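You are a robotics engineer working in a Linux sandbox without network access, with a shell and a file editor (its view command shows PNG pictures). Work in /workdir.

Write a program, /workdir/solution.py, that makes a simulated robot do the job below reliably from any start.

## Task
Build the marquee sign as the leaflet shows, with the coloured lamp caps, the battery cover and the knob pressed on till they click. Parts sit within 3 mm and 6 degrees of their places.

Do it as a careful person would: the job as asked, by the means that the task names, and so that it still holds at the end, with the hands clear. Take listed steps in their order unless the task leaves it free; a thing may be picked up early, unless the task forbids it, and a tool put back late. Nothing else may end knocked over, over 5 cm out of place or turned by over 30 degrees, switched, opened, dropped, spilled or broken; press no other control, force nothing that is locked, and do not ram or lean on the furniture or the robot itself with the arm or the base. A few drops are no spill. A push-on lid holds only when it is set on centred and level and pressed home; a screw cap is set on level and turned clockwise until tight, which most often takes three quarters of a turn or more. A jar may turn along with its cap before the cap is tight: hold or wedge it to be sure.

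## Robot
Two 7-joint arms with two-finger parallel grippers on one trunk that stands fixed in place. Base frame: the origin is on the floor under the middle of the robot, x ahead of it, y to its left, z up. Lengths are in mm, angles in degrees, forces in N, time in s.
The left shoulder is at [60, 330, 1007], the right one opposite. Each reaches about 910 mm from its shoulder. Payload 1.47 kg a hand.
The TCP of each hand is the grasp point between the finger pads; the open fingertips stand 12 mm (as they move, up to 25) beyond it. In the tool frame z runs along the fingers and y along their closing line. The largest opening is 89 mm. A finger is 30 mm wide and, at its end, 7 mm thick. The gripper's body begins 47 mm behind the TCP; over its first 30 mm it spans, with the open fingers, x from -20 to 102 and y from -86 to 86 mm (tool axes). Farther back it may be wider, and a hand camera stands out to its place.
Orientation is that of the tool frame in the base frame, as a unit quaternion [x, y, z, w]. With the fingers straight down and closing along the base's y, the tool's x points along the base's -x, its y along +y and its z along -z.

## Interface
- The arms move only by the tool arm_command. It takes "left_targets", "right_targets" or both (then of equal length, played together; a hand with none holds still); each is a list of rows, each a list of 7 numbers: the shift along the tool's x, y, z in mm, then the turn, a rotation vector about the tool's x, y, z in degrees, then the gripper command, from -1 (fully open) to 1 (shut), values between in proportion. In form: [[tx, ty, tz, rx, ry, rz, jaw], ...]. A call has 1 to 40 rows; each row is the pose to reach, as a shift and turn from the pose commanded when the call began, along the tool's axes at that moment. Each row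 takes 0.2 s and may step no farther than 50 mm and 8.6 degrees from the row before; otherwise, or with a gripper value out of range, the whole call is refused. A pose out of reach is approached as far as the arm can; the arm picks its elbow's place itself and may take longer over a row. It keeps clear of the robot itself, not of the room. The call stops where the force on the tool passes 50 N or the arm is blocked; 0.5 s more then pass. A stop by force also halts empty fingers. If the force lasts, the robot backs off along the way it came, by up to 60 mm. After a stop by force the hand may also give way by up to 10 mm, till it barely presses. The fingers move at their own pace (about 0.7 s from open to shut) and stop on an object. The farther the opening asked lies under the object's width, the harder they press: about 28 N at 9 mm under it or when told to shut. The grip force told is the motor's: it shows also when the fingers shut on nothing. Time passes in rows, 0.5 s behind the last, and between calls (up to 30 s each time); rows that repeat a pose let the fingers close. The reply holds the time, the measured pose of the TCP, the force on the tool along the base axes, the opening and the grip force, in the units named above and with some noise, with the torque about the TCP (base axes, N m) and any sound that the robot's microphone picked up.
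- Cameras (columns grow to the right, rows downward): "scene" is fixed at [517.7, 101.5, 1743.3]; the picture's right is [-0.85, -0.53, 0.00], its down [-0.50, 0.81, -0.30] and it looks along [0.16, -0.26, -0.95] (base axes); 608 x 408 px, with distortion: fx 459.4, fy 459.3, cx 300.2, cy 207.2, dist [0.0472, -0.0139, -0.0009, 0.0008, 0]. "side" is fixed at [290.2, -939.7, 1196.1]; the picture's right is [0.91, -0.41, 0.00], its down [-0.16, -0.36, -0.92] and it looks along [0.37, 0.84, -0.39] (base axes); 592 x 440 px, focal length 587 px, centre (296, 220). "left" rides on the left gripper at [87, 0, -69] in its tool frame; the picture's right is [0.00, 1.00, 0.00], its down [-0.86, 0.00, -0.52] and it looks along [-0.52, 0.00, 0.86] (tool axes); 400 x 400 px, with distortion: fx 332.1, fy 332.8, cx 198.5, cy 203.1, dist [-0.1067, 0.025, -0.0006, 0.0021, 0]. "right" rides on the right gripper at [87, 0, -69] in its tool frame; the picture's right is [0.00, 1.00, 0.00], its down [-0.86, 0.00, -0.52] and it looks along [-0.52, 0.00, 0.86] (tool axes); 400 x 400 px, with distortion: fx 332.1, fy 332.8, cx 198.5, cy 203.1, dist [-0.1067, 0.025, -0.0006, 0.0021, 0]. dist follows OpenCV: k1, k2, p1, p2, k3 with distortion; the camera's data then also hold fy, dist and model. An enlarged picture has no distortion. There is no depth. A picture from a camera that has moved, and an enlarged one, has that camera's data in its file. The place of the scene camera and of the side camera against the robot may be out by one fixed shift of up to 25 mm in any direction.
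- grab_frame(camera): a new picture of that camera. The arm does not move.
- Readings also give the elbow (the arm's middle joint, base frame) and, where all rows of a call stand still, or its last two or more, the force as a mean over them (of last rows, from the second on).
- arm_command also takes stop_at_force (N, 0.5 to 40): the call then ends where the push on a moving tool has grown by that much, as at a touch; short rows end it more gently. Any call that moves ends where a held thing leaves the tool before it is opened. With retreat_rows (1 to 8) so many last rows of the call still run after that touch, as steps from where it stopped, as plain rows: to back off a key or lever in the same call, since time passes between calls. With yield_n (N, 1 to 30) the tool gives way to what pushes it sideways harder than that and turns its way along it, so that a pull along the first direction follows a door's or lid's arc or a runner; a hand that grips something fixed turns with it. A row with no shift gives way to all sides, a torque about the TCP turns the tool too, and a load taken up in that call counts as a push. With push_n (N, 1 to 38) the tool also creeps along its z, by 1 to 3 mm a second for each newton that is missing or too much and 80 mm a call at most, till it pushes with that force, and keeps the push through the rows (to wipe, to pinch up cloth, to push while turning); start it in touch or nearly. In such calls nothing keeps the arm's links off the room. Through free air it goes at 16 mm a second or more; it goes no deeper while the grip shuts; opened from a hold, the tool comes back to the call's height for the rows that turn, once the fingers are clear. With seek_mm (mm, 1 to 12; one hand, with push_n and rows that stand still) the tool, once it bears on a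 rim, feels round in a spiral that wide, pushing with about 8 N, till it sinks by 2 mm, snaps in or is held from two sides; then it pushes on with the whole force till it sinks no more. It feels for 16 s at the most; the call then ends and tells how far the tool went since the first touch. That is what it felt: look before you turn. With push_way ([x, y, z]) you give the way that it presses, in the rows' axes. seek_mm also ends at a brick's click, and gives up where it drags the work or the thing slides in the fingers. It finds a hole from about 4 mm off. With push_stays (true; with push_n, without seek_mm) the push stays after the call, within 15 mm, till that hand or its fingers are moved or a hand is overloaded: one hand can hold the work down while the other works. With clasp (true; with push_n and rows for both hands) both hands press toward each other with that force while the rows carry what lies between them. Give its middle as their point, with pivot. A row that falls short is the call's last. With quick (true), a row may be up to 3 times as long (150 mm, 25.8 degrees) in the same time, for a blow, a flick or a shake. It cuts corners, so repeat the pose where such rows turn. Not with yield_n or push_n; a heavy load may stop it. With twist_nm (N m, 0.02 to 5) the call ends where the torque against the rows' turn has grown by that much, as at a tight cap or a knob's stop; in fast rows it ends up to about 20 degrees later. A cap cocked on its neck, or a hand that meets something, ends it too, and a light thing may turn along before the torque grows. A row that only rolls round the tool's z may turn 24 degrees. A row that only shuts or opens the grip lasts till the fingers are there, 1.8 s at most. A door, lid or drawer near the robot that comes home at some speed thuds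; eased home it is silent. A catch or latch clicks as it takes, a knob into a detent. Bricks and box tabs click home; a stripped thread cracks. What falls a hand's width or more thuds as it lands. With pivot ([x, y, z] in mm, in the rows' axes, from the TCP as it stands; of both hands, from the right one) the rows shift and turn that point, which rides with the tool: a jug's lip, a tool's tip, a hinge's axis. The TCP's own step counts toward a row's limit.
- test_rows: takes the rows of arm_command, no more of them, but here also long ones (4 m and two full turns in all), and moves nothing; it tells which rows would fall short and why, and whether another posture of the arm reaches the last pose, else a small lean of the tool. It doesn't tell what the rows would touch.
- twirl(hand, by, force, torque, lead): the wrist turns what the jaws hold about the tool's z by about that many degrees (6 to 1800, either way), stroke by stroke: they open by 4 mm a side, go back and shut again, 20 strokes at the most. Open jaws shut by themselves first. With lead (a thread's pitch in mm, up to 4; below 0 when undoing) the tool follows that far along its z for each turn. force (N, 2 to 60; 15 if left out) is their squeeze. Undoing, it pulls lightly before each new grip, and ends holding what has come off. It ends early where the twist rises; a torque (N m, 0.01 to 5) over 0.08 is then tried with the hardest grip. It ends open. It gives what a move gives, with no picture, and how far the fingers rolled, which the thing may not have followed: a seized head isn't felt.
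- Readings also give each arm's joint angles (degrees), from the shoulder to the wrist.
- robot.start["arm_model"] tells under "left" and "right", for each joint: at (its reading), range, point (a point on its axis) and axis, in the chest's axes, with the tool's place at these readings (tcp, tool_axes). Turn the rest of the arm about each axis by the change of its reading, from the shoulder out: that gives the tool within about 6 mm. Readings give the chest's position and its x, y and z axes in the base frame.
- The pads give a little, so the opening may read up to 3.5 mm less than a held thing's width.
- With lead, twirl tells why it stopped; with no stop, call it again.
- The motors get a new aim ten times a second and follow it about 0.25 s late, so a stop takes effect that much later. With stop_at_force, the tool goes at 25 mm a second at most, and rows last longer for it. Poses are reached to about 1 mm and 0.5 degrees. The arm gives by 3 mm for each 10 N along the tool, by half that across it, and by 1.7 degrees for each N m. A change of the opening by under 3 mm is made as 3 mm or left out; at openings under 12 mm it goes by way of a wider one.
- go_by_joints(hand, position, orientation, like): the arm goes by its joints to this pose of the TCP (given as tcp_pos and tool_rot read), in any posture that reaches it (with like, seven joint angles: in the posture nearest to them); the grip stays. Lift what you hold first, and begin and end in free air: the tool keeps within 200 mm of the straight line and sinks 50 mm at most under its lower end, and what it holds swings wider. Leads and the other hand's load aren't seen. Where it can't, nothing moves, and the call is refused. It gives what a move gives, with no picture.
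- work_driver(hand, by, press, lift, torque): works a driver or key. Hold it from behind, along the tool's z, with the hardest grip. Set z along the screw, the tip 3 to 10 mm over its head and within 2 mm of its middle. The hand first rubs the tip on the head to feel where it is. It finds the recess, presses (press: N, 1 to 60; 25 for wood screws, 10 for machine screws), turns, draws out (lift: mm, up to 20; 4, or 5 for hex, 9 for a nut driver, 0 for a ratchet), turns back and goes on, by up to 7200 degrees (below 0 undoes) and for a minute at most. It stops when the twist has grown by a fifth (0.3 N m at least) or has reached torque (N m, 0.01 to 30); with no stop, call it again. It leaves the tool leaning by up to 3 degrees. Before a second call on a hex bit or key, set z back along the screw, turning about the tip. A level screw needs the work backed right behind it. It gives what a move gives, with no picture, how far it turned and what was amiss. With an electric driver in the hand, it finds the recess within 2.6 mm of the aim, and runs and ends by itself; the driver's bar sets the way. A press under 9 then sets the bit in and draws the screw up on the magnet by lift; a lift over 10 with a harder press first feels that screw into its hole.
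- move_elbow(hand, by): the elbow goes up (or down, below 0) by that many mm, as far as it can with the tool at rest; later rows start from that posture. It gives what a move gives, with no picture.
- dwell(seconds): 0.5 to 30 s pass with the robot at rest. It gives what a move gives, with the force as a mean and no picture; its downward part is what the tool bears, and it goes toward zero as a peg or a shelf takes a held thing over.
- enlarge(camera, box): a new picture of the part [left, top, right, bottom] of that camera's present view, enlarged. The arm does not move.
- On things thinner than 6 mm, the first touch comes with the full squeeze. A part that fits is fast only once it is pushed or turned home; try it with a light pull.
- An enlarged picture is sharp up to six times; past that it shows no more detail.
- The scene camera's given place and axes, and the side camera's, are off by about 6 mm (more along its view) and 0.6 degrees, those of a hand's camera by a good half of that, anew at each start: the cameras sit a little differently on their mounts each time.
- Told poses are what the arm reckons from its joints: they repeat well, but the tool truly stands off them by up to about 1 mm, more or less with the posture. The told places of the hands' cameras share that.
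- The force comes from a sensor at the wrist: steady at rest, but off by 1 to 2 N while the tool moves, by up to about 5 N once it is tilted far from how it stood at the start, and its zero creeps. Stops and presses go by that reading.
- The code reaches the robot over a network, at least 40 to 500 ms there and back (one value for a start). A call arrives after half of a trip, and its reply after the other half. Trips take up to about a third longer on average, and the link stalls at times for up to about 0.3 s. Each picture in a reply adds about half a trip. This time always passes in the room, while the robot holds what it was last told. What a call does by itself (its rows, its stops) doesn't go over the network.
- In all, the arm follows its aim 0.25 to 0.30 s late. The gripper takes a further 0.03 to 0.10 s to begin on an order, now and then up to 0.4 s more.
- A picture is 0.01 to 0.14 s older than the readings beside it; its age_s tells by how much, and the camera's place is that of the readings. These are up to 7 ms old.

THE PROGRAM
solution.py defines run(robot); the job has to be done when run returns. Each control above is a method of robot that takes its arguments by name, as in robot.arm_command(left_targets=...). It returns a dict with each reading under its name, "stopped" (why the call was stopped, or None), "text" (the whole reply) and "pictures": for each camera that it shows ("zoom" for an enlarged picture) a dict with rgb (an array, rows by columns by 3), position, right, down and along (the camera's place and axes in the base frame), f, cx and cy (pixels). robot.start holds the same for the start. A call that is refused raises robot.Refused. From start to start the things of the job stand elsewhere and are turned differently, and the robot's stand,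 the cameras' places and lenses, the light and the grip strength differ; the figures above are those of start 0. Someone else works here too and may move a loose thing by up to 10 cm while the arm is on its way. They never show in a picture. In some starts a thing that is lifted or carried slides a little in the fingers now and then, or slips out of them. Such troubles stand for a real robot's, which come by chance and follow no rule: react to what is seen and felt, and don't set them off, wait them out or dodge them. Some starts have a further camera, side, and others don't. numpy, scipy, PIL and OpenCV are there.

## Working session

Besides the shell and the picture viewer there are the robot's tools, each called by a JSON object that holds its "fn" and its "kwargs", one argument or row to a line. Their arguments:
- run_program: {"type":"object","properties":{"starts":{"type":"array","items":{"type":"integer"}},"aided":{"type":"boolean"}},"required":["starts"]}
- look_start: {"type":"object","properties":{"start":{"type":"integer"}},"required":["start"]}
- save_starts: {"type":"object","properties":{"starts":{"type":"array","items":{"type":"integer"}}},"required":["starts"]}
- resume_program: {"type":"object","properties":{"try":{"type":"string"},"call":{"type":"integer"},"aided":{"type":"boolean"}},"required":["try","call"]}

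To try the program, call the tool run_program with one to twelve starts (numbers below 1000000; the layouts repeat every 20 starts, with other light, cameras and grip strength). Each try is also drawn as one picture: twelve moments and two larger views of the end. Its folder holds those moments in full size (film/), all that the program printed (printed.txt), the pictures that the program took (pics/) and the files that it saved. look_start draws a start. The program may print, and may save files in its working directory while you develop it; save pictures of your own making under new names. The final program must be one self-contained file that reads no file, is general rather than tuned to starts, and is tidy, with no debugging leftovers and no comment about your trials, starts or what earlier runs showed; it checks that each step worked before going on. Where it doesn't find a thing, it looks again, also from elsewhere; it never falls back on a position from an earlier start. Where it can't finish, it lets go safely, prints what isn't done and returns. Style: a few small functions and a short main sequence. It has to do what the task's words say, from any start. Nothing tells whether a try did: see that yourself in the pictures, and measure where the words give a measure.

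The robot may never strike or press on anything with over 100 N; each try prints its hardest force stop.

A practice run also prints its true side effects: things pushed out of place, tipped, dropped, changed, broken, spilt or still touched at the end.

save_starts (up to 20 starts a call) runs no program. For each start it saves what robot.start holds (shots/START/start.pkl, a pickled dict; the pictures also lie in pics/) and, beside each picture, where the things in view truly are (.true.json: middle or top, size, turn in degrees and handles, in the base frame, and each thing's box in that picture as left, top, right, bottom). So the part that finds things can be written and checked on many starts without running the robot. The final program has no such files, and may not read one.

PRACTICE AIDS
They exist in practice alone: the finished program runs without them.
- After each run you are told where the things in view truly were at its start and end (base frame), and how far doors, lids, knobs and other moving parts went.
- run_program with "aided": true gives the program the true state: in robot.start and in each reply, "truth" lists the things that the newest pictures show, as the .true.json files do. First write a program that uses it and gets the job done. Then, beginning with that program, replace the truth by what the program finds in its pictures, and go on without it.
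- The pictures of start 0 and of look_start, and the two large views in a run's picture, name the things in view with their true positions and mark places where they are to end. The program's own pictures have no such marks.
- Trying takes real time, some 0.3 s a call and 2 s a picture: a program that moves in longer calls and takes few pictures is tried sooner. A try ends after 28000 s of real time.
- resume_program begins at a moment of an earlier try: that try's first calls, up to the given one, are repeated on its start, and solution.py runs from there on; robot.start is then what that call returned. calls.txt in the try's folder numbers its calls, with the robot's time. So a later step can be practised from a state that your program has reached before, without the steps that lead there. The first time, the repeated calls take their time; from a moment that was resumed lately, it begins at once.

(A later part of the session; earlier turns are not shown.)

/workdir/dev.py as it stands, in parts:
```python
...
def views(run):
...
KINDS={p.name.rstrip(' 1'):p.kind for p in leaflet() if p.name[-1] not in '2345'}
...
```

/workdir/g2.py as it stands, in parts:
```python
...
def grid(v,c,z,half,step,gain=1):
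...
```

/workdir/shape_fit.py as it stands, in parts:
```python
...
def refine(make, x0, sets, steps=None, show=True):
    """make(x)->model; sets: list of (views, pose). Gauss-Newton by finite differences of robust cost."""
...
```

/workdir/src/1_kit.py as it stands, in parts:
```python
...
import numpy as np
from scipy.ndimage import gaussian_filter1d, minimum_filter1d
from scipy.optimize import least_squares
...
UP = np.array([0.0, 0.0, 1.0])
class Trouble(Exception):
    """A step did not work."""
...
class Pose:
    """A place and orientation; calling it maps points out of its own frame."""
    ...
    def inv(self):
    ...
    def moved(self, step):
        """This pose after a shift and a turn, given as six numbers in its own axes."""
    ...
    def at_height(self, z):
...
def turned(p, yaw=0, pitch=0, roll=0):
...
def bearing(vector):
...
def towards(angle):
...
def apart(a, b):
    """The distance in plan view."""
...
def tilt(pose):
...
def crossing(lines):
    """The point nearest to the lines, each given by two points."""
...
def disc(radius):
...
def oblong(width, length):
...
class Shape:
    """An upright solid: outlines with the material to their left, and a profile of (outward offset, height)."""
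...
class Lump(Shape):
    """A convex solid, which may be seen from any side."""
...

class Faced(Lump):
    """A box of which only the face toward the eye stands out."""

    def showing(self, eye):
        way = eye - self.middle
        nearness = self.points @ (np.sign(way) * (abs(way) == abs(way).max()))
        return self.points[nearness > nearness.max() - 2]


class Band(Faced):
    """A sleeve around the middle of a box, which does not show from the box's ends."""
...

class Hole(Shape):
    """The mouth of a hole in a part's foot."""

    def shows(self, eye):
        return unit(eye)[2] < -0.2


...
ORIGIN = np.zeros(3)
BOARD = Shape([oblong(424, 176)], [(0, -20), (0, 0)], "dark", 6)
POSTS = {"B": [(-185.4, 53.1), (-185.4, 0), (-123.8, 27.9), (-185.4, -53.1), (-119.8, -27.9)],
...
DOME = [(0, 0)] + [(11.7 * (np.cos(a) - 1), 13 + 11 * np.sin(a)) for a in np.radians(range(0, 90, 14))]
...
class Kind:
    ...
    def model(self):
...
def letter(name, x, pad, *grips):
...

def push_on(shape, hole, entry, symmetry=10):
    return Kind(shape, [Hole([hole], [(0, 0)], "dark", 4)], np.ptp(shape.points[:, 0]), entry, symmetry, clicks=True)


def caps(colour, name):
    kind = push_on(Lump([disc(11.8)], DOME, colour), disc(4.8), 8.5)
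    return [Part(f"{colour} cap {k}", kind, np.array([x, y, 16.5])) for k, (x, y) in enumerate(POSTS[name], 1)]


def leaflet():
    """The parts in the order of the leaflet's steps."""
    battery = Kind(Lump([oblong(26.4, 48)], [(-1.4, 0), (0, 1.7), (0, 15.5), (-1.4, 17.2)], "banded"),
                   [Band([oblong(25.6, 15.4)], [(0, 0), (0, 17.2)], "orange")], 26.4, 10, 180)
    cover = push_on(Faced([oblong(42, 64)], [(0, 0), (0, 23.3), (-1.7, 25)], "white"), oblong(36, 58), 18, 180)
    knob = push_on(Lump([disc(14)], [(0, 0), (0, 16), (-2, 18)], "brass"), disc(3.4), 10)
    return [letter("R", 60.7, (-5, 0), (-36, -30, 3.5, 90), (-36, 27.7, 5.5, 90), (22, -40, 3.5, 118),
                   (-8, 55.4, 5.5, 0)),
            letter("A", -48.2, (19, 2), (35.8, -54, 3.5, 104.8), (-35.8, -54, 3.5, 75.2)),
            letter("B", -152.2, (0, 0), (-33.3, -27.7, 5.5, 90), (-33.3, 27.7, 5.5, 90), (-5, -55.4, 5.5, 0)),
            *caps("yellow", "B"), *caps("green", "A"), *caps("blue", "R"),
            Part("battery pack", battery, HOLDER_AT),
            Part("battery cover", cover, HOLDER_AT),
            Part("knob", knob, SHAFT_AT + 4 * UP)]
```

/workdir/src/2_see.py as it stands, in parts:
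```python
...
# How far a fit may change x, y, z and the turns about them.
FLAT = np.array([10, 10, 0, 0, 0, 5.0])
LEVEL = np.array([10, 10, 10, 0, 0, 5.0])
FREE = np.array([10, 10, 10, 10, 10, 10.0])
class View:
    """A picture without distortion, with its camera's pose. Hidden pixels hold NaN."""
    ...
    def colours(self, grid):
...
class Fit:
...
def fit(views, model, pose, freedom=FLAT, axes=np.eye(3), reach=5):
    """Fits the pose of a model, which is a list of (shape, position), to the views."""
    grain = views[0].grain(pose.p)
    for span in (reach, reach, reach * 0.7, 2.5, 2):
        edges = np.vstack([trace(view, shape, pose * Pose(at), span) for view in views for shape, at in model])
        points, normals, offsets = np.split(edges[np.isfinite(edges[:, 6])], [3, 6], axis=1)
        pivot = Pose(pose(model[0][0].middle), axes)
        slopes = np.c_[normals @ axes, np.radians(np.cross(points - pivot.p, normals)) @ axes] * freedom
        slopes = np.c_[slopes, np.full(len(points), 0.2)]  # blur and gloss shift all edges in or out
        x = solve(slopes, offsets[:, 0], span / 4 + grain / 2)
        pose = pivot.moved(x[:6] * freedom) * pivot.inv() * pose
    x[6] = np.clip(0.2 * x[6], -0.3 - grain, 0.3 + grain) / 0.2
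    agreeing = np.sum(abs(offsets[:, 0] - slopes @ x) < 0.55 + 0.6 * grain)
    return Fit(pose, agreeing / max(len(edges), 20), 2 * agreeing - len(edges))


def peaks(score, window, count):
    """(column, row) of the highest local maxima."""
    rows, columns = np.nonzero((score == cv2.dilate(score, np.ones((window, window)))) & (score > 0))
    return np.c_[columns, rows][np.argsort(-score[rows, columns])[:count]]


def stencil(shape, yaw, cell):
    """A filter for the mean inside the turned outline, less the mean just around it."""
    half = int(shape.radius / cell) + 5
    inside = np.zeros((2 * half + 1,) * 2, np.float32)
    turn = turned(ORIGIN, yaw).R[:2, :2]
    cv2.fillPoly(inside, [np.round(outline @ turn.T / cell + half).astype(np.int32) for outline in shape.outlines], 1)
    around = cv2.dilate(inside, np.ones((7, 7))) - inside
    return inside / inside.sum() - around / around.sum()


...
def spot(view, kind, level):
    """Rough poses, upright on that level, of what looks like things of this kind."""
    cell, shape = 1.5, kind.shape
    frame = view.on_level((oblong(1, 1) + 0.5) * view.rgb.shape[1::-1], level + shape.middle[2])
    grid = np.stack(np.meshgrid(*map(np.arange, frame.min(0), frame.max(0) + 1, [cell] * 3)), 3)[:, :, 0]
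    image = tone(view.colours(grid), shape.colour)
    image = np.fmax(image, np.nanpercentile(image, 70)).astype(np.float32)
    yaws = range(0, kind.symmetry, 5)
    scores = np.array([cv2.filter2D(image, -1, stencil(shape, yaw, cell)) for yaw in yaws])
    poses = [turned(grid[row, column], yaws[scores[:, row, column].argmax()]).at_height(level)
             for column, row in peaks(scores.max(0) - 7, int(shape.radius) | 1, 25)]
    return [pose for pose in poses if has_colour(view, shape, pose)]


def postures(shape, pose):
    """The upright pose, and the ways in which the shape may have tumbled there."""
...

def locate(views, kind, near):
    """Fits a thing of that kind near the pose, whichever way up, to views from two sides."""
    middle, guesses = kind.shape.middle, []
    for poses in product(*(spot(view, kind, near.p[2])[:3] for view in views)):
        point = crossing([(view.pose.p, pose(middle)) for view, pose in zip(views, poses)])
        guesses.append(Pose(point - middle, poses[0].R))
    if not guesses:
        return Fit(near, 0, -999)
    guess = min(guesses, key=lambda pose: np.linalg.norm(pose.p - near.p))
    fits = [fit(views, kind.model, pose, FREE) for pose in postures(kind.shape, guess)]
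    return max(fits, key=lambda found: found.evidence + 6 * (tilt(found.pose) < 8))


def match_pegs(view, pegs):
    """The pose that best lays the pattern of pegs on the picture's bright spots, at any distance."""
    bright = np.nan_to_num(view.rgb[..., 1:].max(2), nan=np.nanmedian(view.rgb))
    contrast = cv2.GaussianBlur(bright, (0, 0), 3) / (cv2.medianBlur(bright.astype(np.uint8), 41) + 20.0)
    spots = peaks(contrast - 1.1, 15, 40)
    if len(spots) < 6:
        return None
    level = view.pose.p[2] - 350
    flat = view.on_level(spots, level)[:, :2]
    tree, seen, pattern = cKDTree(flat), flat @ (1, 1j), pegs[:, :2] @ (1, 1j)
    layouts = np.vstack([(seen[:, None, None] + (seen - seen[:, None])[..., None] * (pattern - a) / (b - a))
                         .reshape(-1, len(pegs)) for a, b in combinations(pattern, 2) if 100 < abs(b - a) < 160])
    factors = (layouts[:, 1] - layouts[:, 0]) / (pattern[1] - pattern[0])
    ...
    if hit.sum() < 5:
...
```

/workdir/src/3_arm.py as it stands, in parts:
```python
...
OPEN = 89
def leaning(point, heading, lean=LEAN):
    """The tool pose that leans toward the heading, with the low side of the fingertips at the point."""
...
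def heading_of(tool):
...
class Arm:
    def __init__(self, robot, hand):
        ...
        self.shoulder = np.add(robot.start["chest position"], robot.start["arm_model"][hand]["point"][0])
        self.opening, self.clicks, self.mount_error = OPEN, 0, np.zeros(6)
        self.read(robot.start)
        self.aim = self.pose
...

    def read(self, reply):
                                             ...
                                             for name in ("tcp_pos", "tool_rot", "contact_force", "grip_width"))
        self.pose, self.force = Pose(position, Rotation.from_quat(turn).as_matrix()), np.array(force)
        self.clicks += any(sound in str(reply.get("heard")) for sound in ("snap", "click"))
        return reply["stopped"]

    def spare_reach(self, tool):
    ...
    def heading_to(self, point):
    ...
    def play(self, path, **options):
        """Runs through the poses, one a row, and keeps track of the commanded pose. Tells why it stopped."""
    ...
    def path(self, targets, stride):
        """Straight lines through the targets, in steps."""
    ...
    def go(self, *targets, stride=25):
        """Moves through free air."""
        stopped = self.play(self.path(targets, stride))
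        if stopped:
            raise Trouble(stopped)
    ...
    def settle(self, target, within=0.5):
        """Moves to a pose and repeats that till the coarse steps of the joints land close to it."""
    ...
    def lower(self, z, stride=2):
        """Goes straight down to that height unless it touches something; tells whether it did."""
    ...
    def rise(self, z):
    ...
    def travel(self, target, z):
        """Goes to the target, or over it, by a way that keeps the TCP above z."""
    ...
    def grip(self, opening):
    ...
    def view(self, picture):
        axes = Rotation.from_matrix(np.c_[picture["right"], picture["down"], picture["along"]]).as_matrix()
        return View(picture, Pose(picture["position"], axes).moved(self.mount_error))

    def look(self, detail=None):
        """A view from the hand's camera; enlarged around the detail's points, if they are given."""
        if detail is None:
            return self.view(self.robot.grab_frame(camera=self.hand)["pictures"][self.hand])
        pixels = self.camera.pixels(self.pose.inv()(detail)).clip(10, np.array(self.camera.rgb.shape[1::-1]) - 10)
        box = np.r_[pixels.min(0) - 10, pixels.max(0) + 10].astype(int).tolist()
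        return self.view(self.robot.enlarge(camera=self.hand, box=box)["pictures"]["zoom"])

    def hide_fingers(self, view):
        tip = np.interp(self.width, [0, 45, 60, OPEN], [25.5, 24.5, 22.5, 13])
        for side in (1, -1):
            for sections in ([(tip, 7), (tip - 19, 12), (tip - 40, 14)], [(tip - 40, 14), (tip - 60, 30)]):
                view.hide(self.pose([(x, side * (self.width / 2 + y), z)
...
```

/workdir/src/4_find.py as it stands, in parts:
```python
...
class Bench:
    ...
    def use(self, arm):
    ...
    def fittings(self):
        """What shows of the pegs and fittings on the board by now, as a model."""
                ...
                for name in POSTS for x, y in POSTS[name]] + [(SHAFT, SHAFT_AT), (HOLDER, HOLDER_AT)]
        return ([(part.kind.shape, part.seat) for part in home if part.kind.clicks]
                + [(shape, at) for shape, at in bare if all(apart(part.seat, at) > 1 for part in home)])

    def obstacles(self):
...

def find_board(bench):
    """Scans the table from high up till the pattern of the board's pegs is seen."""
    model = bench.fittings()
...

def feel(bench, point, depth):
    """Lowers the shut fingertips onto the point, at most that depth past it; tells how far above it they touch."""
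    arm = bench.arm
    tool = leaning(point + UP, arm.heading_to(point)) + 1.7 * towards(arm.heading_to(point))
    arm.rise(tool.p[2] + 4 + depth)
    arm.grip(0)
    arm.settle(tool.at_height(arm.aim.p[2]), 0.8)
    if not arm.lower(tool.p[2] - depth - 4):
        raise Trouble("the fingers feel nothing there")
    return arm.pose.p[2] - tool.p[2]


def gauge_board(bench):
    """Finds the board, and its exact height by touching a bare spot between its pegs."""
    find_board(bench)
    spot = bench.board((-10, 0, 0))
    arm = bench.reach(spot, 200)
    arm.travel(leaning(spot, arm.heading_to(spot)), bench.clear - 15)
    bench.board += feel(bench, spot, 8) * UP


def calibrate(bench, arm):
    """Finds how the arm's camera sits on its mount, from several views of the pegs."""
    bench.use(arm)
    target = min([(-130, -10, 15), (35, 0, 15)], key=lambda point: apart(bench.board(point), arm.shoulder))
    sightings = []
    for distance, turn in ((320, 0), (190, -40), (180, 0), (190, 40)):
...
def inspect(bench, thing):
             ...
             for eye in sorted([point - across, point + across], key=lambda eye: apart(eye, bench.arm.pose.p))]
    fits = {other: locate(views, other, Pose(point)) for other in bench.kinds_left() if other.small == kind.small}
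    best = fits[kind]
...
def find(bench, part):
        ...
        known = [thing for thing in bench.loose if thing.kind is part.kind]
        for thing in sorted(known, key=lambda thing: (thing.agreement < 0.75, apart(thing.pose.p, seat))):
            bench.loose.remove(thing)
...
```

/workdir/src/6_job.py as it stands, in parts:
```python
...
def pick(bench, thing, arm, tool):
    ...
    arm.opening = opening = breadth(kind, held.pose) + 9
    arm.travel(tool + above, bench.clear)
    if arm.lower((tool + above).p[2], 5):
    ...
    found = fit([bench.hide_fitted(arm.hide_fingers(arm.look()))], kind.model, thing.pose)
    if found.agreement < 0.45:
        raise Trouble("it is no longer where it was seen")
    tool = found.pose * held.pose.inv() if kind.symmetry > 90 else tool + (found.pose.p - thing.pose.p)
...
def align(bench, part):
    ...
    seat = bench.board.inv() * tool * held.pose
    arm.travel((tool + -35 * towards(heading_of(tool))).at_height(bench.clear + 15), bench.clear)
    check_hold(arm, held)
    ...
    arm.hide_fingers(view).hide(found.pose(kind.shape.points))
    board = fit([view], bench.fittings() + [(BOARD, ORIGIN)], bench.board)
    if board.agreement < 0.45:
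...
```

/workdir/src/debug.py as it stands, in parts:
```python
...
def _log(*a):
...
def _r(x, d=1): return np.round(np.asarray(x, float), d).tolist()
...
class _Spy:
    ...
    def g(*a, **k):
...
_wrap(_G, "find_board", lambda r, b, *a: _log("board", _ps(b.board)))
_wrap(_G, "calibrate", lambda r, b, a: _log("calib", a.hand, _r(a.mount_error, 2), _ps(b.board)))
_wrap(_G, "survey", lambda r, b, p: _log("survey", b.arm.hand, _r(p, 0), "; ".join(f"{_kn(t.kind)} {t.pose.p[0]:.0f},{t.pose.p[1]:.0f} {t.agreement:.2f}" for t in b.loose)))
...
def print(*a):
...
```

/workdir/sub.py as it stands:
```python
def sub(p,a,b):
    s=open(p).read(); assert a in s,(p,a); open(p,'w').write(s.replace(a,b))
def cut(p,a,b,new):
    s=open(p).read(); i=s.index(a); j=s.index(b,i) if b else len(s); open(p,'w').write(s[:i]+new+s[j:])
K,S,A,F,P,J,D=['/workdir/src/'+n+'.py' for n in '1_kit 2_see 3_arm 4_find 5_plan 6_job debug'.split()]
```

View /workdir/v/a.jpg

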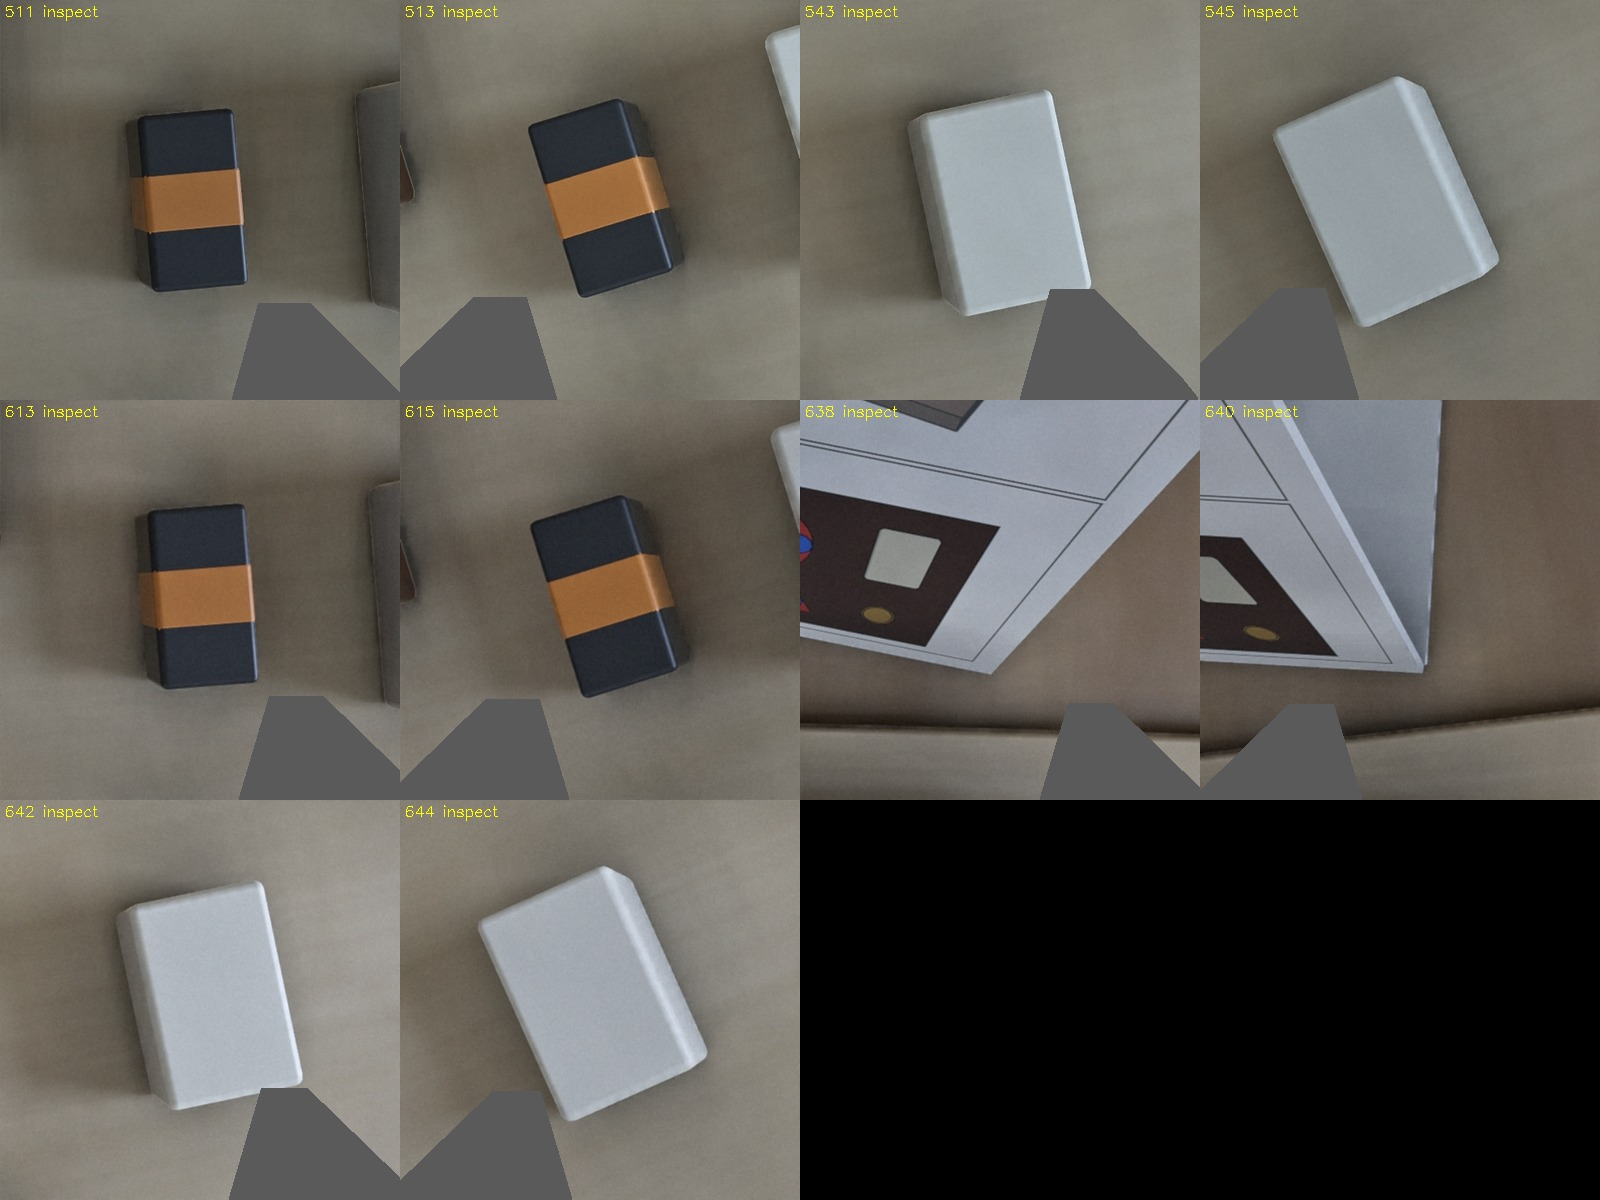

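```bash
cd /workdir; cat > e.py <<'EOF'
from sub import *
cut(K,'class Faced','class Hole','''class Face(Lump):
    """The face that a solid turns to the eye, if that is across one of the given axes."""

    def __init__(self, outlines, profile, colour, axes):
        super().__init__(outlines, profile, colour)
        self.axes = axes

    def shows(self, eye):
        return "xyz"[np.argmax(abs(eye - self.middle))] in self.axes

    def showing(self, eye):
        way = eye - self.middle
        nearness = self.points @ (np.sign(way) * (abs(way) == abs(way).max()))
        return self.points[nearness > nearness.max() - 2.5]


''')
cut(K,'def push_on','def caps','''def push_on(outline, profile, colour, faces, hole, entry, symmetry=10):
    marks = [Face([outline], profile, colour, faces), Hole([hole], [(0, 0)], "dark", 4)]
    return Kind(Lump([outline], profile, colour), marks, np.ptp(outline[:, 0]), entry, symmetry, clicks=True)


''')
sub(K,'push_on(Lump([disc(11.8)], DOME, colour), disc(4.8), 8.5)','push_on(disc(11.8), DOME, colour, "", disc(4.8), 8.5)')
sub(K,'Band([oblong(25.6, 15.4)], [(0, 0), (0, 17.2)], "orange")','Face([oblong(25.6, 15.4)], [(0, 0), (0, 17.2)], "orange", "xz")')
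cut(K,'    cover = push_on','    return [letter("R"','''    cover = push_on(oblong(42, 64), [(0, 0), (0, 23.3), (-1.7, 25)], "white", "xyz", oblong(36, 58), 18, 180)
    knob = push_on(disc(14), [(0, 0), (0, 16), (-2, 18)], "brass", "z", disc(3.4), 10)
''')
EOF
python3 e.py; cat > t9.py <<'EOF'
from shape_fit import *
def sets(name):
    out=[]
    for r in ['011_start1']+[f'012_start{s}' for s in (4,6,9,10)]:
        V=[v for v in views(r).values() if v.by=='inspect']
        z=pickle.load(open(f'runs/{r}/states.pkl','rb'))[0]['board'][0][2]-20
        for a,b in zip(V[::2],V[1::2]):
            f=max(a.fits,key=lambda f:f[3],default=None)
            if f and f[0]==name and f[3]>.8:
                k=KINDS[name]; g=locate([a,b],k,Pose(f[1]).at_height(z)); u=fit([a,b],k.model,turned(g.pose(k.shape.middle),bearing(g.pose.R[:,0])).at_height(z))
                print(r,name,g.pose.p,round(tilt(g.pose),1),round(g.agreement,2),'|',u.pose.p,round(u.agreement,2))
                out.append(([a,b],u.pose))
    return out
k=sets('knob'); c=sets('battery cover'); b=sets('battery pack')
refine(lambda x:push_on(disc(x[0]),[(0,0),(0,x[1]),(-2,x[1]+2)],'brass','z',disc(3.4),10).model,[13.7,16],k)
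refine(lambda x:push_on(oblong(x[0],x[1]),[(0,0),(0,x[2]-x[3]),(-x[3],x[2])],'white','xyz',disc(3.4),10).model,[42,64,25,1.7],c,[.5,.5,.5,.3])
EOF
python3 t9.py; grep -B1 -A3 "DONE battery pack" runs/012_start10/log.txt | cut -c1-200;  grep survey runs/012_start10/log.txt | grep -o "battery cover [^;]*" | sort | uniq -c
```

```text
011_start1 knob [ 580.16 -429.27  744.47] 0.7 0.89 | [ 580.1  -429.46  743.63] 0.89
012_start4 knob [ 579.26 -430.64  742.07] 0.5 0.9 | [ 579.27 -430.61  743.53] 0.81
012_start4 knob [ 626.18 -210.65  741.89] 0.6 0.89 | [ 626.11 -210.66  743.53] 0.78
012_start6 knob [ 579.34 -430.08  744.14] 0.6 0.94 | [ 579.47 -430.13  743.53] 0.92
012_start6 knob [573.29 -60.94 744.92] 0.4 0.91 | [573.23 -60.9  743.53] 0.92
012_start9 knob [ 579.99 -429.51  744.4 ] 0.7 0.92 | [ 579.97 -429.63  743.73] 0.92
012_start10 knob [ 578.64 -430.92  741.91] 0.3 0.92 | [ 578.6  -430.86  743.33] 0.83
012_start10 knob [ 630.3  -211.54  744.19] 0.4 0.92 | [ 630.23 -211.59  743.33] 0.92
011_start1 battery cover [ 655.05 -518.57  745.16] 3.9 0.8 | [ 655.12 -519.34  743.63] 0.85
011_start1 battery cover [ 659.6  -442.93  744.98] 5.3 0.87 | [ 660.19 -443.78  743.63] 0.86
011_start1 battery cover [ 659.87 -442.33  744.42] 5.6 0.83 | [ 659.99 -443.12  743.63] 0.83
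011_start1 battery cover [ 660.35 -442.46  743.85] 5.5 0.84 | [ 660.42 -443.48  743.63] 0.82
011_start1 battery cover [ 661.9  -443.16  744.96] 0.1 0.89 | [ 661.9  -443.28  743.63] 0.87
011_start1 battery cover [ 660.92 -444.04  743.34] 0.2 0.87 | [ 660.96 -444.08  743.63] 0.87
011_start1 battery cover [ 660.17 -442.72  745.85] 5.0 0.89 | [ 660.22 -443.79  743.63] 0.8
011_start1 battery cover [ 660.36 -442.06  744.85] 5.3 0.89 | [ 660.68 -442.93  743.63] 0.89
012_start4 battery cover [ 654.34 -520.36  743.82] 0.7 0.87 | [ 654.35 -520.49  743.53] 0.87
012_start6 battery cover [ 653.98 -519.97  744.85] 0.8 0.85 | [ 654.02 -520.18  743.53] 0.9
012_start9 battery cover [ 655.15 -519.59  744.25] 0.6 0.88 | [ 655.13 -519.71  743.73] 0.89
012_start10 battery cover [ 653.58 -519.78  745.26] 2.1 0.85 | [ 653.67 -520.13  743.33] 0.9
011_start1 battery pack [ 660.32 -444.59  742.59] 2.9 0.89 | [ 660.27 -444.09  743.63] 0.78
011_start1 battery pack [ 666.27 -446.22  743.51] 3.6 0.89 | [ 666.24 -445.44  743.63] 0.88
012_start4 battery pack [ 659.28 -445.51  743.39] 2.4 0.93 | [ 659.38 -445.06  743.53] 0.91
012_start6 battery pack [ 659.19 -445.67  742.3 ] 2.5 0.92 | [ 659.19 -445.29  743.53] 0.84
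012_start9 battery pack [ 660.45 -444.94  743.03] 2.7 0.91 | [ 660.29 -444.49  743.73] 0.8
012_start10 battery pack [ 658.56 -445.19  744.09] 3.0 0.9 | [ 658.67 -444.52  743.33] 0.82
1.4596726838701897 -> 0.9975285061293374 [14.06 16.49]
   [ 580.19 -431.58  746.52] 10.7 0.84
   [ 578.97 -432.61  743.84] 9.5 0.86
   [ 626.24 -210.71  741.44] 0.6 0.89
   [ 578.64 -431.82  745.76] 9.3 0.85
   [573.04 -61.16 744.58] 1.7 0.89
   [ 580.1  -429.71  743.97] 0.6 0.9
   [ 578.32 -432.69  743.49] 8.9 0.85
   [ 630.76 -213.69  746.13] 10.7 0.87
1.1230104516130932 -> 1.0241525818179038 [41.24 63.53 25.95  1.7 ]
   [ 655.12 -518.63  744.63] 3.3 0.84
   [ 659.76 -443.04  744.37] 4.2 0.91
   [ 659.82 -442.35  744.33] 4.3 0.91
   [ 660.27 -442.63  743.14] 4.4 0.83
   [ 661.86 -442.38  744.91] 4.2 0.91
   [ 660.93 -443.19  743.71] 4.1 0.87
   [ 660.21 -442.86  745.06] 4.2 0.9
   [ 660.53 -442.16  744.47] 3.8 0.86
   [ 654.35 -520.23  743.27] 1.5 0.85
   [ 653.81 -519.82  744.42] 1.7 0.77
   [ 655.21 -519.24  744.08] 2.5 0.86
   [ 653.58 -519.69  744.68] 2.5 0.87
[635 883s]    feel 0.3
[635 883s] DONE battery pack
[640 886s]    fit righted battery cover [928.1, -376.7, 743.3] yaw -4.4 tilt 0.0 ag 0.08 ev -80 d [-3.0, -5.4, 0.0] []
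[644 891s]    locate battery cover [653.6, -520.1, 744.5] yaw 89.8 tilt 0.3 ag 0.92 ev 79 []
[644 891s]    fit righted battery cover [653.7, -522.9, 743.3] yaw 90.6 tilt 0.0 ag 0.47 ev -5 d [0.1, -2.7, 0.0] []
      2 battery cover 555,-391 0.41
      2 battery cover 611,-442 0.42
      8 battery cover 650,-335 0.30
      1 battery cover 650,-339 0.30
      1 battery cover 652,-521 0.98
      1 battery cover 652,-522 0.96
      1 battery cover 652,-522 0.98
      1 battery cover 653,-521 0.96
      3 battery cover 653,-521 0.98
     21 battery cover 653,-521 1.00
      1 battery cover 653,-522 0.60
      1 battery cover 653,-522 0.62
      2 battery cover 653,-522 0.69
      4 battery cover 653,-522 1.00
      3 battery cover 665,54 0.20
      5 battery cover 792,-409 0.85
     21 battery cover 931,-371 0.77
```

```bash
cd /workdir; cat > e.py <<'EOF'
from sub import *
sub(S,'''pivot = Pose(pose(model[0][0].middle), axes)''','''pivot = Pose(points.mean(0) if len(points) else pose.p, axes)''')
sub(F,'''        return ([(part.kind.shape, part.seat) for part in home if part.kind.clicks]
                + [(shape, at) for shape, at in bare if all(apart(part.seat, at) > 1 for part in home)])
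''','''        shapes = bare + [(part.kind.shape, part.seat) for part in home if part.kind.small]
        return list({tuple(at[:2]): (shape, at) for shape, at in shapes}.values())  # the last at each place
''')
EOF
python3 e.py; cat > t9.py <<'EOF'
from dev import *
import sol
class B(Bench):
    def __init__(s): s.parts=leaflet()
B2=Shape([oblong(423, 175)], [(0, -20), (0, -1)], "dark", 10)
B3=Shape([oblong(424, 176)], [(0, -20), (0, -1.5),(-1.5,0)], "dark", 12)
var={'old':(BOARD,FLAT),'y0':(BOARD,[3,3,0,0,0,0]),'y.03':(BOARD,[3,3,0,0,0,.03]),'B3':(B3,[3,3,0,0,0,.03]),'none':(None,[3,3,0,0,0,.03])}
res={k:[] for k in var}
for s in (4,6,9,10):
    r=f'012_start{s}'; st=pickle.load(open(f'runs/{r}/states.pkl','rb')); b=B(); row={k:{} for k in var}
    for n,v in views(r).items():
        if v.by!='align': continue
        S_=[x for x in st if x['n']<n][-1]
        for p,h in zip(b.parts,S_['home']): p.home=h
        i=sum(S_['home']); part=b.parts[i]; b0=Pose(*st[0]['board']); true=turned((763.2,-180,b0.p[2]),-90)
        for k,(bd,fr) in var.items():
            f=fit([v],b.fittings()+[(bd,ORIGIN)]*(bd is not None),b0,np.array(fr,float))
            row[k][i]=[*(f.pose(part.seat)-true(part.seat))[:2],f.agreement]
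        if i>15:
            v.rgb=v.raw; f=fit([v],part.kind.model,Pose(*v.fits[0][1:3]),np.array([5,3,0,0,0,0.])); print(part.name,round(f.agreement,2),f.pose.p-v.fits[0][1],end='; ')
    print()
    for k in var: res[k].append([row[k][i] for i in range(19)])
np.set_printoptions(precision=1,linewidth=200)
for k in var:
    a=np.array(res[k]); print(k); print(' mx',a[...,0].mean(0)); print(' my',a[...,1].mean(0)); print(' sd',np.hypot(*a[...,:2].std(0).T)); print(' ag',a[...,2].min(0))
EOF
python3 t9.py
```

```text
battery pack 0.11 [ 7.05 -9.38  0.  ]; battery cover 0.14 [-5.09  1.83  0.  ]; Traceback (most recent call last):
  File "/workdir/t9.py", line 22, in <module>
    for k in var: res[k].append([row[k][i] for i in range(19)])
                                 ~~~~~~^^^
KeyError: 18
```

```bash
cd /workdir; python3 - <<'EOF'
from sub import *
cut('t9.py',"        S_=[x for","part=b.parts[i]","        i=len([x for x in st if x['n']<n])-1\n        for j,p in enumerate(b.parts): p.home=j<i\n        ")
EOF
python3 t9.py
```

```text
battery pack 0.89 [ 0. -0.  0.]; battery cover 0.63 [-0.19 -0.94  0.  ]; knob 0.52 [ 0.37 -0.15  0.  ]; 
battery pack 0.94 [-0.  0.  0.]; battery cover 0.68 [-0.33 -0.07  0.  ]; knob 0.59 [0.85 0.18 0.  ]; knob 0.53 [ 0.55 -0.04  0.  ]; 
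battery pack 0.91 [ 0. -0.  0.]; battery cover 0.58 [-0.44 -1.15  0.  ]; knob 0.54 [0.13 0.   0.  ]; 
battery pack 0.93 [-0.   -0.01  0.  ]; battery cover 0.58 [-0.11 -1.68  0.  ]; knob 0.6 [0.9 0.1 0. ]; 
old
 mx [-1.3 -0.2 -1.2 -0.8 -0.6 -0.5 -0.6 -0.4 -1.2 -1.1 -1.  -0.8 -1.2 -1.2 -0.9 -0.7 -0.9  0.  -0.4]
 my [ 0.1  0.2 -1.  -0.1 -0.5 -0.1 -0.6 -0.3 -0.1  0.1  0.   0.   0.2  0.1  0.1  0.2  0.4  0.8  0.4]
 sd [0.8 0.8 1.4 0.8 0.8 0.7 0.9 0.8 0.6 0.8 1.  0.8 0.6 0.6 0.7 0.6 0.5 1.3 0.6]
 ag [0.7 0.8 0.9 0.7 0.8 0.7 0.9 0.8 0.7 0.8 0.9 0.9 0.8 0.7 0.9 0.8 0.7 0.6 0.8]
y0
 mx [-0.9 -0.2 -1.2 -0.8 -0.5 -0.5 -0.4 -0.4 -1.2 -1.2 -1.  -0.8 -1.1 -1.2 -0.9 -0.8 -0.9 -1.3 -0.6]
 my [ 0.1  0.2 -1.2 -0.  -0.5 -0.1 -0.4 -0.2 -0.1  0.1  0.1  0.1  0.3  0.1  0.1  0.3  0.4  0.8  0.6]
 sd [0.7 0.7 1.4 0.8 0.9 0.7 1.  0.9 0.6 0.8 1.  0.8 0.6 0.6 0.7 0.7 0.6 0.6 0.6]
 ag [0.7 0.8 0.9 0.7 0.8 0.7 0.8 0.7 0.7 0.8 0.9 0.9 0.8 0.7 0.9 0.8 0.7 0.5 0.8]
y.03
 mx [-1.1 -0.3 -1.2 -0.8 -0.6 -0.5 -0.5 -0.4 -1.2 -1.1 -1.  -0.8 -1.1 -1.2 -0.9 -0.8 -0.9 -1.2 -0.6]
 my [ 0.1  0.2 -1.1 -0.  -0.5 -0.1 -0.5 -0.2 -0.1  0.1  0.   0.   0.3  0.1  0.1  0.2  0.4  0.8  0.6]
 sd [0.7 0.7 1.4 0.8 0.9 0.7 0.9 0.8 0.6 0.8 1.  0.8 0.6 0.6 0.7 0.7 0.5 0.6 0.6]
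 ag [0.7 0.8 0.9 0.7 0.8 0.7 0.9 0.8 0.7 0.8 0.9 0.9 0.8 0.7 0.9 0.8 0.7 0.5 0.8]
B3
 mx [-0.8 -0.2 -0.6 -0.8 -0.6 -0.5 -0.5 -0.3 -1.2 -1.1 -1.  -0.8 -1.1 -1.1 -0.9 -0.8 -0.8 -1.1 -0.6]
 my [ 0.1  0.2 -0.9  0.  -0.4 -0.  -0.3 -0.2 -0.1  0.1  0.   0.1  0.3  0.1  0.1  0.2  0.3  0.6  0.5]
 sd [0.8 0.7 1.2 0.8 0.9 0.7 0.9 0.8 0.6 0.8 1.  0.8 0.6 0.6 0.7 0.6 0.6 0.7 0.6]
 ag [0.9 0.9 0.5 0.8 0.9 0.9 0.9 0.9 0.8 0.9 1.  0.9 0.9 0.8 0.9 0.9 0.9 0.7 0.9]
none
 mx [-0.7 -0.2 -0.2 -0.8 -0.6 -0.5 -0.6 -0.4 -1.1 -1.1 -1.  -0.9 -1.  -1.  -1.  -0.8 -0.8 -1.  -0.6]
 my [ 0.1  0.3  0.2  0.1 -0.4  0.1 -0.2 -0.1 -0.1  0.1  0.1  0.1  0.3  0.1  0.1  0.3  0.2  0.5  0.4]
 sd [0.8 0.7 1.  0.8 0.9 0.7 1.  0.8 0.7 0.8 1.  0.8 0.7 0.6 0.7 0.6 0.6 0.7 0.6]
 ag [0.9 0.9 0.  1.  0.9 1.  0.9 0.9 1.  0.9 1.  0.9 1.  0.9 1.  0.9 1.  0.8 1. ]
```

```bash
cd /workdir; cat > e.py <<'EOF'
from sub import *
sub(K,'BOARD = Shape([oblong(424, 176)], [(0, -20), (0, 0)], "dark", 6)','BOARD = Shape([oblong(424, 176)], [(0, -20), (0, -1.5), (-1.5, 0)], "dark", 7)')
sub(K,'push_on(oblong(42, 64), [(0, 0), (0, 23.3), (-1.7, 25)]','push_on(oblong(41.4, 63.6), [(0, 0), (0, 23.8), (-1.7, 25.5)]')
sub(K,'[(0, 0), (0, 16), (-2, 18)], "brass"','[(0, 0), (0, 16.4), (-2, 18.4)], "brass"')
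sub(K,'letter("A", -48.2, (19, 2),','letter("A", -48.2, (-21, -4),')
# spot: several turns
cut(S,'def peaks','def stencil','''def peaks(score, window, count):
    """The indices of the highest local maxima above zero."""
    places = np.argwhere((score == maximum_filter(score, window, mode="wrap")) & (score > 0))
    return places[np.argsort(-score[tuple(places.T)])[:count]]


''')
cut(S,'    poses = [turned(grid','    return [pose for','''    window = (9, int(shape.radius) | 1, int(shape.radius) | 1)
    poses = [turned(grid[row, column], yaws[k]).at_height(level) for k, row, column in peaks(scores - 7, window, 25)]
''')
sub(S,'spots = peaks(contrast - 1.1, 15, 40)','spots = peaks(contrast - 1.1, 15, 40)[:, ::-1]')
sub(K,'gaussian_filter1d, minimum_filter1d','gaussian_filter1d, maximum_filter, minimum_filter1d')
# arm
sub(A,'''        self.opening, self.clicks, self.mount_error = OPEN, 0, np.zeros(6)
''','''        self.opening, self.clicks = OPEN, 0
        self.place_error, self.mount_error = np.zeros(3), np.zeros(6)  # of the told poses of hand and camera
''')
sub(A,'''        self.pose, self.force = Pose(position, Rotation.from_quat(turn).as_matrix()), np.array(force)
''','''        self.pose = Pose(position, Rotation.from_quat(turn).as_matrix()) + self.place_error
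        self.force = np.array(force)
''')
sub(A,'''        return View(picture, Pose(picture["position"], axes).moved(self.mount_error))''','''        return View(picture, Pose(picture["position"], axes).moved(self.mount_error) + self.place_error)''')
sub(A,'''        stopped = self.play(self.path(targets, stride))
        if stopped:''','''        stopped = self.play(self.path(targets, stride) + [targets[-1]])
        if stopped:''')
cut(A,'        if detail is None:','    def hide_fingers','''        if detail is None:
            reply = self.robot.grab_frame(camera=self.hand)
        else:
            size = np.array(self.camera.rgb.shape[1::-1])
            pixels = self.camera.pixels(self.pose.inv()(detail)).clip(10, size - 10).astype(int)
            reply = self.robot.enlarge(camera=self.hand, box=np.r_[pixels.min(0) - 10, pixels.max(0) + 10].tolist())
        self.read(reply)
        return self.view(reply["pictures"][self.hand if detail is None else "zoom"])

''')
cut(F,'def feel','    sightings = []','''def feel(bench, point, depth):
    """Lowers the shut fingertips onto the point, at most that depth past it; tells how far above it they touch."""
    tools = {arm: leaning(point + UP + 1.7 * towards(arm.heading_to(point)), arm.heading_to(point))
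             for arm in bench.arms}
    arm = bench.use(max(tools, key=lambda arm: min(arm.spare_reach(tools[arm]), 0) + 3 * (arm is bench.arm)))
    tool = tools[arm]
    above = tool + (depth + 4) * UP
    if apart(arm.pose.p, tool.p) > 90:
        arm.travel(tool, bench.clear - 10)
    arm.rise(above.p[2])
    arm.grip(0)
    arm.settle(above, 0.8)
    if not arm.lower(tool.p[2] - depth - 4):
        raise Trouble("the fingers feel nothing there")
    return arm.pose.p[2] - tool.p[2]


def calibrate(bench, arm):
    """Gauges the arm's height by touching the board, and its camera's seat by several views of the pegs."""
    bench.use(arm)
    bare = min([(-152, -10, 0), (50, -5, 0)], key=lambda point: apart(bench.board(point), arm.shoulder))
    shift = -feel(bench, bench.board(bare), 10) * UP
    arm.place_error, arm.aim = arm.place_error + shift, arm.aim + shift
    target = bare + 15 * UP
''')
sub(F,'key=lambda thing: (thing.agreement < 0.75, apart(thing.pose.p, seat))','key=lambda thing: apart(thing.pose.p, seat) + 3000 * max(0.88 - thing.agreement, 0)')
sub(J,'    gauge_board(bench)\n','    find_board(bench)\n')
sub(J,'''    if found.agreement < 0.45:
        raise Trouble("it has shifted''','''    if found.agreement < 0.35:
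        raise Trouble("it has shifted''')
sub(J,'bench.fittings() + [(BOARD, ORIGIN)], bench.board)','bench.fittings() + [(BOARD, ORIGIN)], bench.board, CREEP)')
sub(S,'FLAT = np.array','CREEP = np.array([0.5, 0.5, 0, 0, 0, 0.03])\nFLAT = np.array')
sub(J,'.at_height(bench.clear + 15), bench.clear)',', bench.clear)')
sub(J,'arm.travel((tool + -35 * towards(heading_of(tool))), bench.clear)','arm.travel(tool + -35 * towards(heading_of(tool)), bench.clear)')
sub(D,'_log("calib", a.hand,','_log("calib", a.hand, _r(a.place_error[2]),')
EOF
python3 e.py; cat > t10.py <<'EOF'
from dev import *
import time
bad=0;tot=0
for s in (4,6,7,8,9,10):
    r=f'012_start{s}'; z=pickle.load(open(f'runs/{r}/states.pkl','rb'))[0]['board'][0][2]-20
    V=[(n,v) for n,v in views(r).items() if v.by=='inspect']
    for (_,a),(n,b) in zip(V[::2],V[1::2]):
        if a.f>400: continue
        mid=(a.pose.p+b.pose.p)/2
        t=min([t for t in b.truth if t['name'].startswith('letter')],key=lambda t:apart(t['centre'],mid),default=None)
        if not t or apart(t['centre'],mid)>50 or np.isnan(b.colours(np.array([[t['centre']]]))).any(): continue
        k=KINDS['letter '+t['name'][-1].upper()]; t0=time.time()
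        g=locate([a,b],k,Pose(mid).at_height(z)); tot+=1
        if g.agreement<.7 or apart(g.pose.p,t['centre'])>3: bad+=1; print(r,n,t['name'],t['centre'],t['yaw'],g.pose.p,round(bearing(g.pose.R[:,0])),round(tilt(g.pose)),round(g.agreement,2))
print(bad,tot,time.time()-t0)
EOF
python3 t10.py
```

```text
012_start4 89 letter a [763.0, -131.0, 772.0] -90.0 [ 771.42 -128.95  763.98] 120 2 0.33
012_start4 106 letter b [795.0, 119.0, 752.0] -90.0 [794.7  124.56 745.25] 90 2 0.38
012_start6 88 letter a [763.0, -131.0, 772.0] -90.0 [ 769.14 -130.12  763.8 ] 120 2 0.34
012_start6 96 letter a [763.0, -131.0, 772.0] -90.0 [ 774.87 -132.66  761.61] -90 19 0.39
012_start6 102 letter a [763.0, -131.0, 772.0] -90.0 [ 767.08 -130.74  763.72] 120 2 0.34
012_start7 62 letter a [627.0, 120.0, 752.0] -90.0 [628.26 122.53 760.13] 121 28 0.32
012_start7 95 letter a [763.0, -131.0, 772.0] -90.0 [ 770.79 -130.46  765.6 ] 120 5 0.31
012_start7 101 letter a [763.0, -131.0, 772.0] -90.0 [ 769.65 -130.49  766.9 ] 120 4 0.33
012_start7 171 letter b [762.0, -27.0, 772.0] -90.0 [761.93 -21.78 768.64] 90 5 0.38
012_start7 194 letter b [762.0, -27.0, 772.0] -90.0 [762.03 -21.8  768.2 ] 90 1 0.4
012_start7 216 letter b [762.0, -27.0, 772.0] -90.0 [761.84 -21.69 768.72] 90 2 0.42
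012_start7 239 letter b [762.0, -27.0, 772.0] -90.0 [762.03 -21.93 766.7 ] 90 3 0.41
012_start7 261 letter b [762.0, -27.0, 772.0] -90.0 [762.08 -21.95 768.58] 90 3 0.37
012_start7 286 letter b [762.0, -27.0, 772.0] -90.0 [762.1  -21.91 768.04] 89 2 0.41
012_start7 309 letter b [762.0, -27.0, 772.0] -90.0 [762.08 -22.03 767.58] 90 1 0.39
012_start7 332 letter b [762.0, -27.0, 772.0] -90.0 [762.4 -22.1 766.8] 91 1 0.37
012_start7 354 letter b [762.0, -27.0, 772.0] -90.0 [762.2  -21.91 767.43] 90 0 0.38
012_start8 70 letter a [627.0, 120.0, 752.0] -90.0 [627.04 120.84 759.05] 121 26 0.3
012_start8 100 letter a [764.0, -131.0, 772.0] -90.0 [ 771.08 -129.64  763.08] 120 1 0.36
012_start8 115 letter a [764.0, -131.0, 772.0] -90.0 [ 775.77 -132.41  759.96] -90 15 0.37
012_start8 121 letter a [764.0, -131.0, 772.0] -90.0 [ 766.25 -133.27  761.26] 120 3 0.34
012_start8 149 letter a [764.0, -131.0, 772.0] -90.0 [ 764.68 -132.18  761.33] 120 3 0.32
012_start8 155 letter a [764.0, -131.0, 772.0] -90.0 [ 776.55 -132.62  757.66] -91 13 0.39
012_start8 200 letter a [764.0, -131.0, 772.0] -90.0 [ 768.98 -130.5   762.47] 120 2 0.36
012_start8 212 letter a [764.0, -131.0, 772.0] -90.0 [ 771.87 -129.31  764.58] 120 0 0.38
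012_start8 233 letter a [764.0, -131.0, 772.0] -90.0 [ 761.3  -133.29  763.15] 120 1 0.33
012_start8 261 letter a [764.0, -131.0, 772.0] -90.0 [ 767.   -132.24  763.  ] 120 3 0.32
012_start8 267 letter a [764.0, -131.0, 772.0] -90.0 [ 775.02 -133.9   759.98] -90 20 0.39
012_start9 76 letter a [627.0, 120.0, 752.0] -90.0 [633.82 118.3  745.12] 60 0 0.37
012_start9 108 letter a [763.0, -132.0, 772.0] -90.0 [ 770.36 -132.82  766.75] -88 16 0.4
012_start9 114 letter a [763.0, -132.0, 772.0] -90.0 [ 767.73 -130.81  762.5 ] 120 6 0.34
012_start9 142 letter a [763.0, -132.0, 772.0] -90.0 [ 762.01 -129.71  774.77] 121 23 0.33
012_start10 61 letter a [627.0, 120.0, 752.0] -90.0 [625.73 118.59 745.06] 60 1 0.35
012_start10 91 letter a [762.0, -132.0, 772.0] -90.0 [ 765.61 -131.57  762.64] 120 2 0.36
012_start10 105 letter a [762.0, -132.0, 772.0] -90.0 [ 766.27 -130.77  761.68] 120 5 0.34
012_start10 133 letter a [762.0, -132.0, 772.0] -90.0 [ 764.77 -131.33  763.33] 120 3 0.32
012_start10 168 letter a [762.0, -132.0, 772.0] -90.0 [ 765.29 -130.95  762.92] -90 12 0.43
012_start10 188 letter a [762.0, -132.0, 772.0] -90.0 [ 765.84 -130.93  761.89] 120 4 0.35
38 58 0.5344972610473633
```

```bash
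cd /workdir; cat > e.py <<'EOF'
from sub import *
cut(S,'def locate','def match_pegs','''def locate(views, kind, near):
    """Fits a thing of that kind near the point, whichever way up, to views from two sides."""
    middle, guesses = kind.shape.middle, []
    for level in near[2] + np.array([0] if kind.small else [0, 15, 30]):
        for pair in product(*(spot(view, kind, level)[:3] for view in views)):
            point = crossing([(view.pose.p, pose(middle)) for view, pose in zip(views, pair)])
            if apart(point, near) < kind.shape.radius + 20 and -10 < point[2] - near[2] < 80:
                guesses.append(Pose(point - middle, pair[0].R))
    if not guesses:
        return Fit(Pose(near), 0, 0)
    fits = {guess: fit(views, kind.model, guess, FREE, reach=8) for guess in guesses}
    guess = max(fits, key=lambda guess: fits[guess].evidence)
    starts = postures(kind.shape, guess if kind.small else fits[guess].pose)
    return max((fit(views, kind.model, pose, FREE) for pose in starts),
               key=lambda found: found.evidence + 6 * (tilt(found.pose) < 8))


''')
sub(F,'locate(views, other, Pose(point))','locate(views, other, point)')
sub('t10.py','Pose(mid).at_height(z)','Pose(mid).at_height(z).p')
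EOF
python3 e.py; python3 t10.py
```

```text
012_start8 121 letter a [764.0, -131.0, 772.0] -90.0 [ 762.67 -133.86  761.5 ] -90 1 0.86
1 58 1.5736117362976074
```

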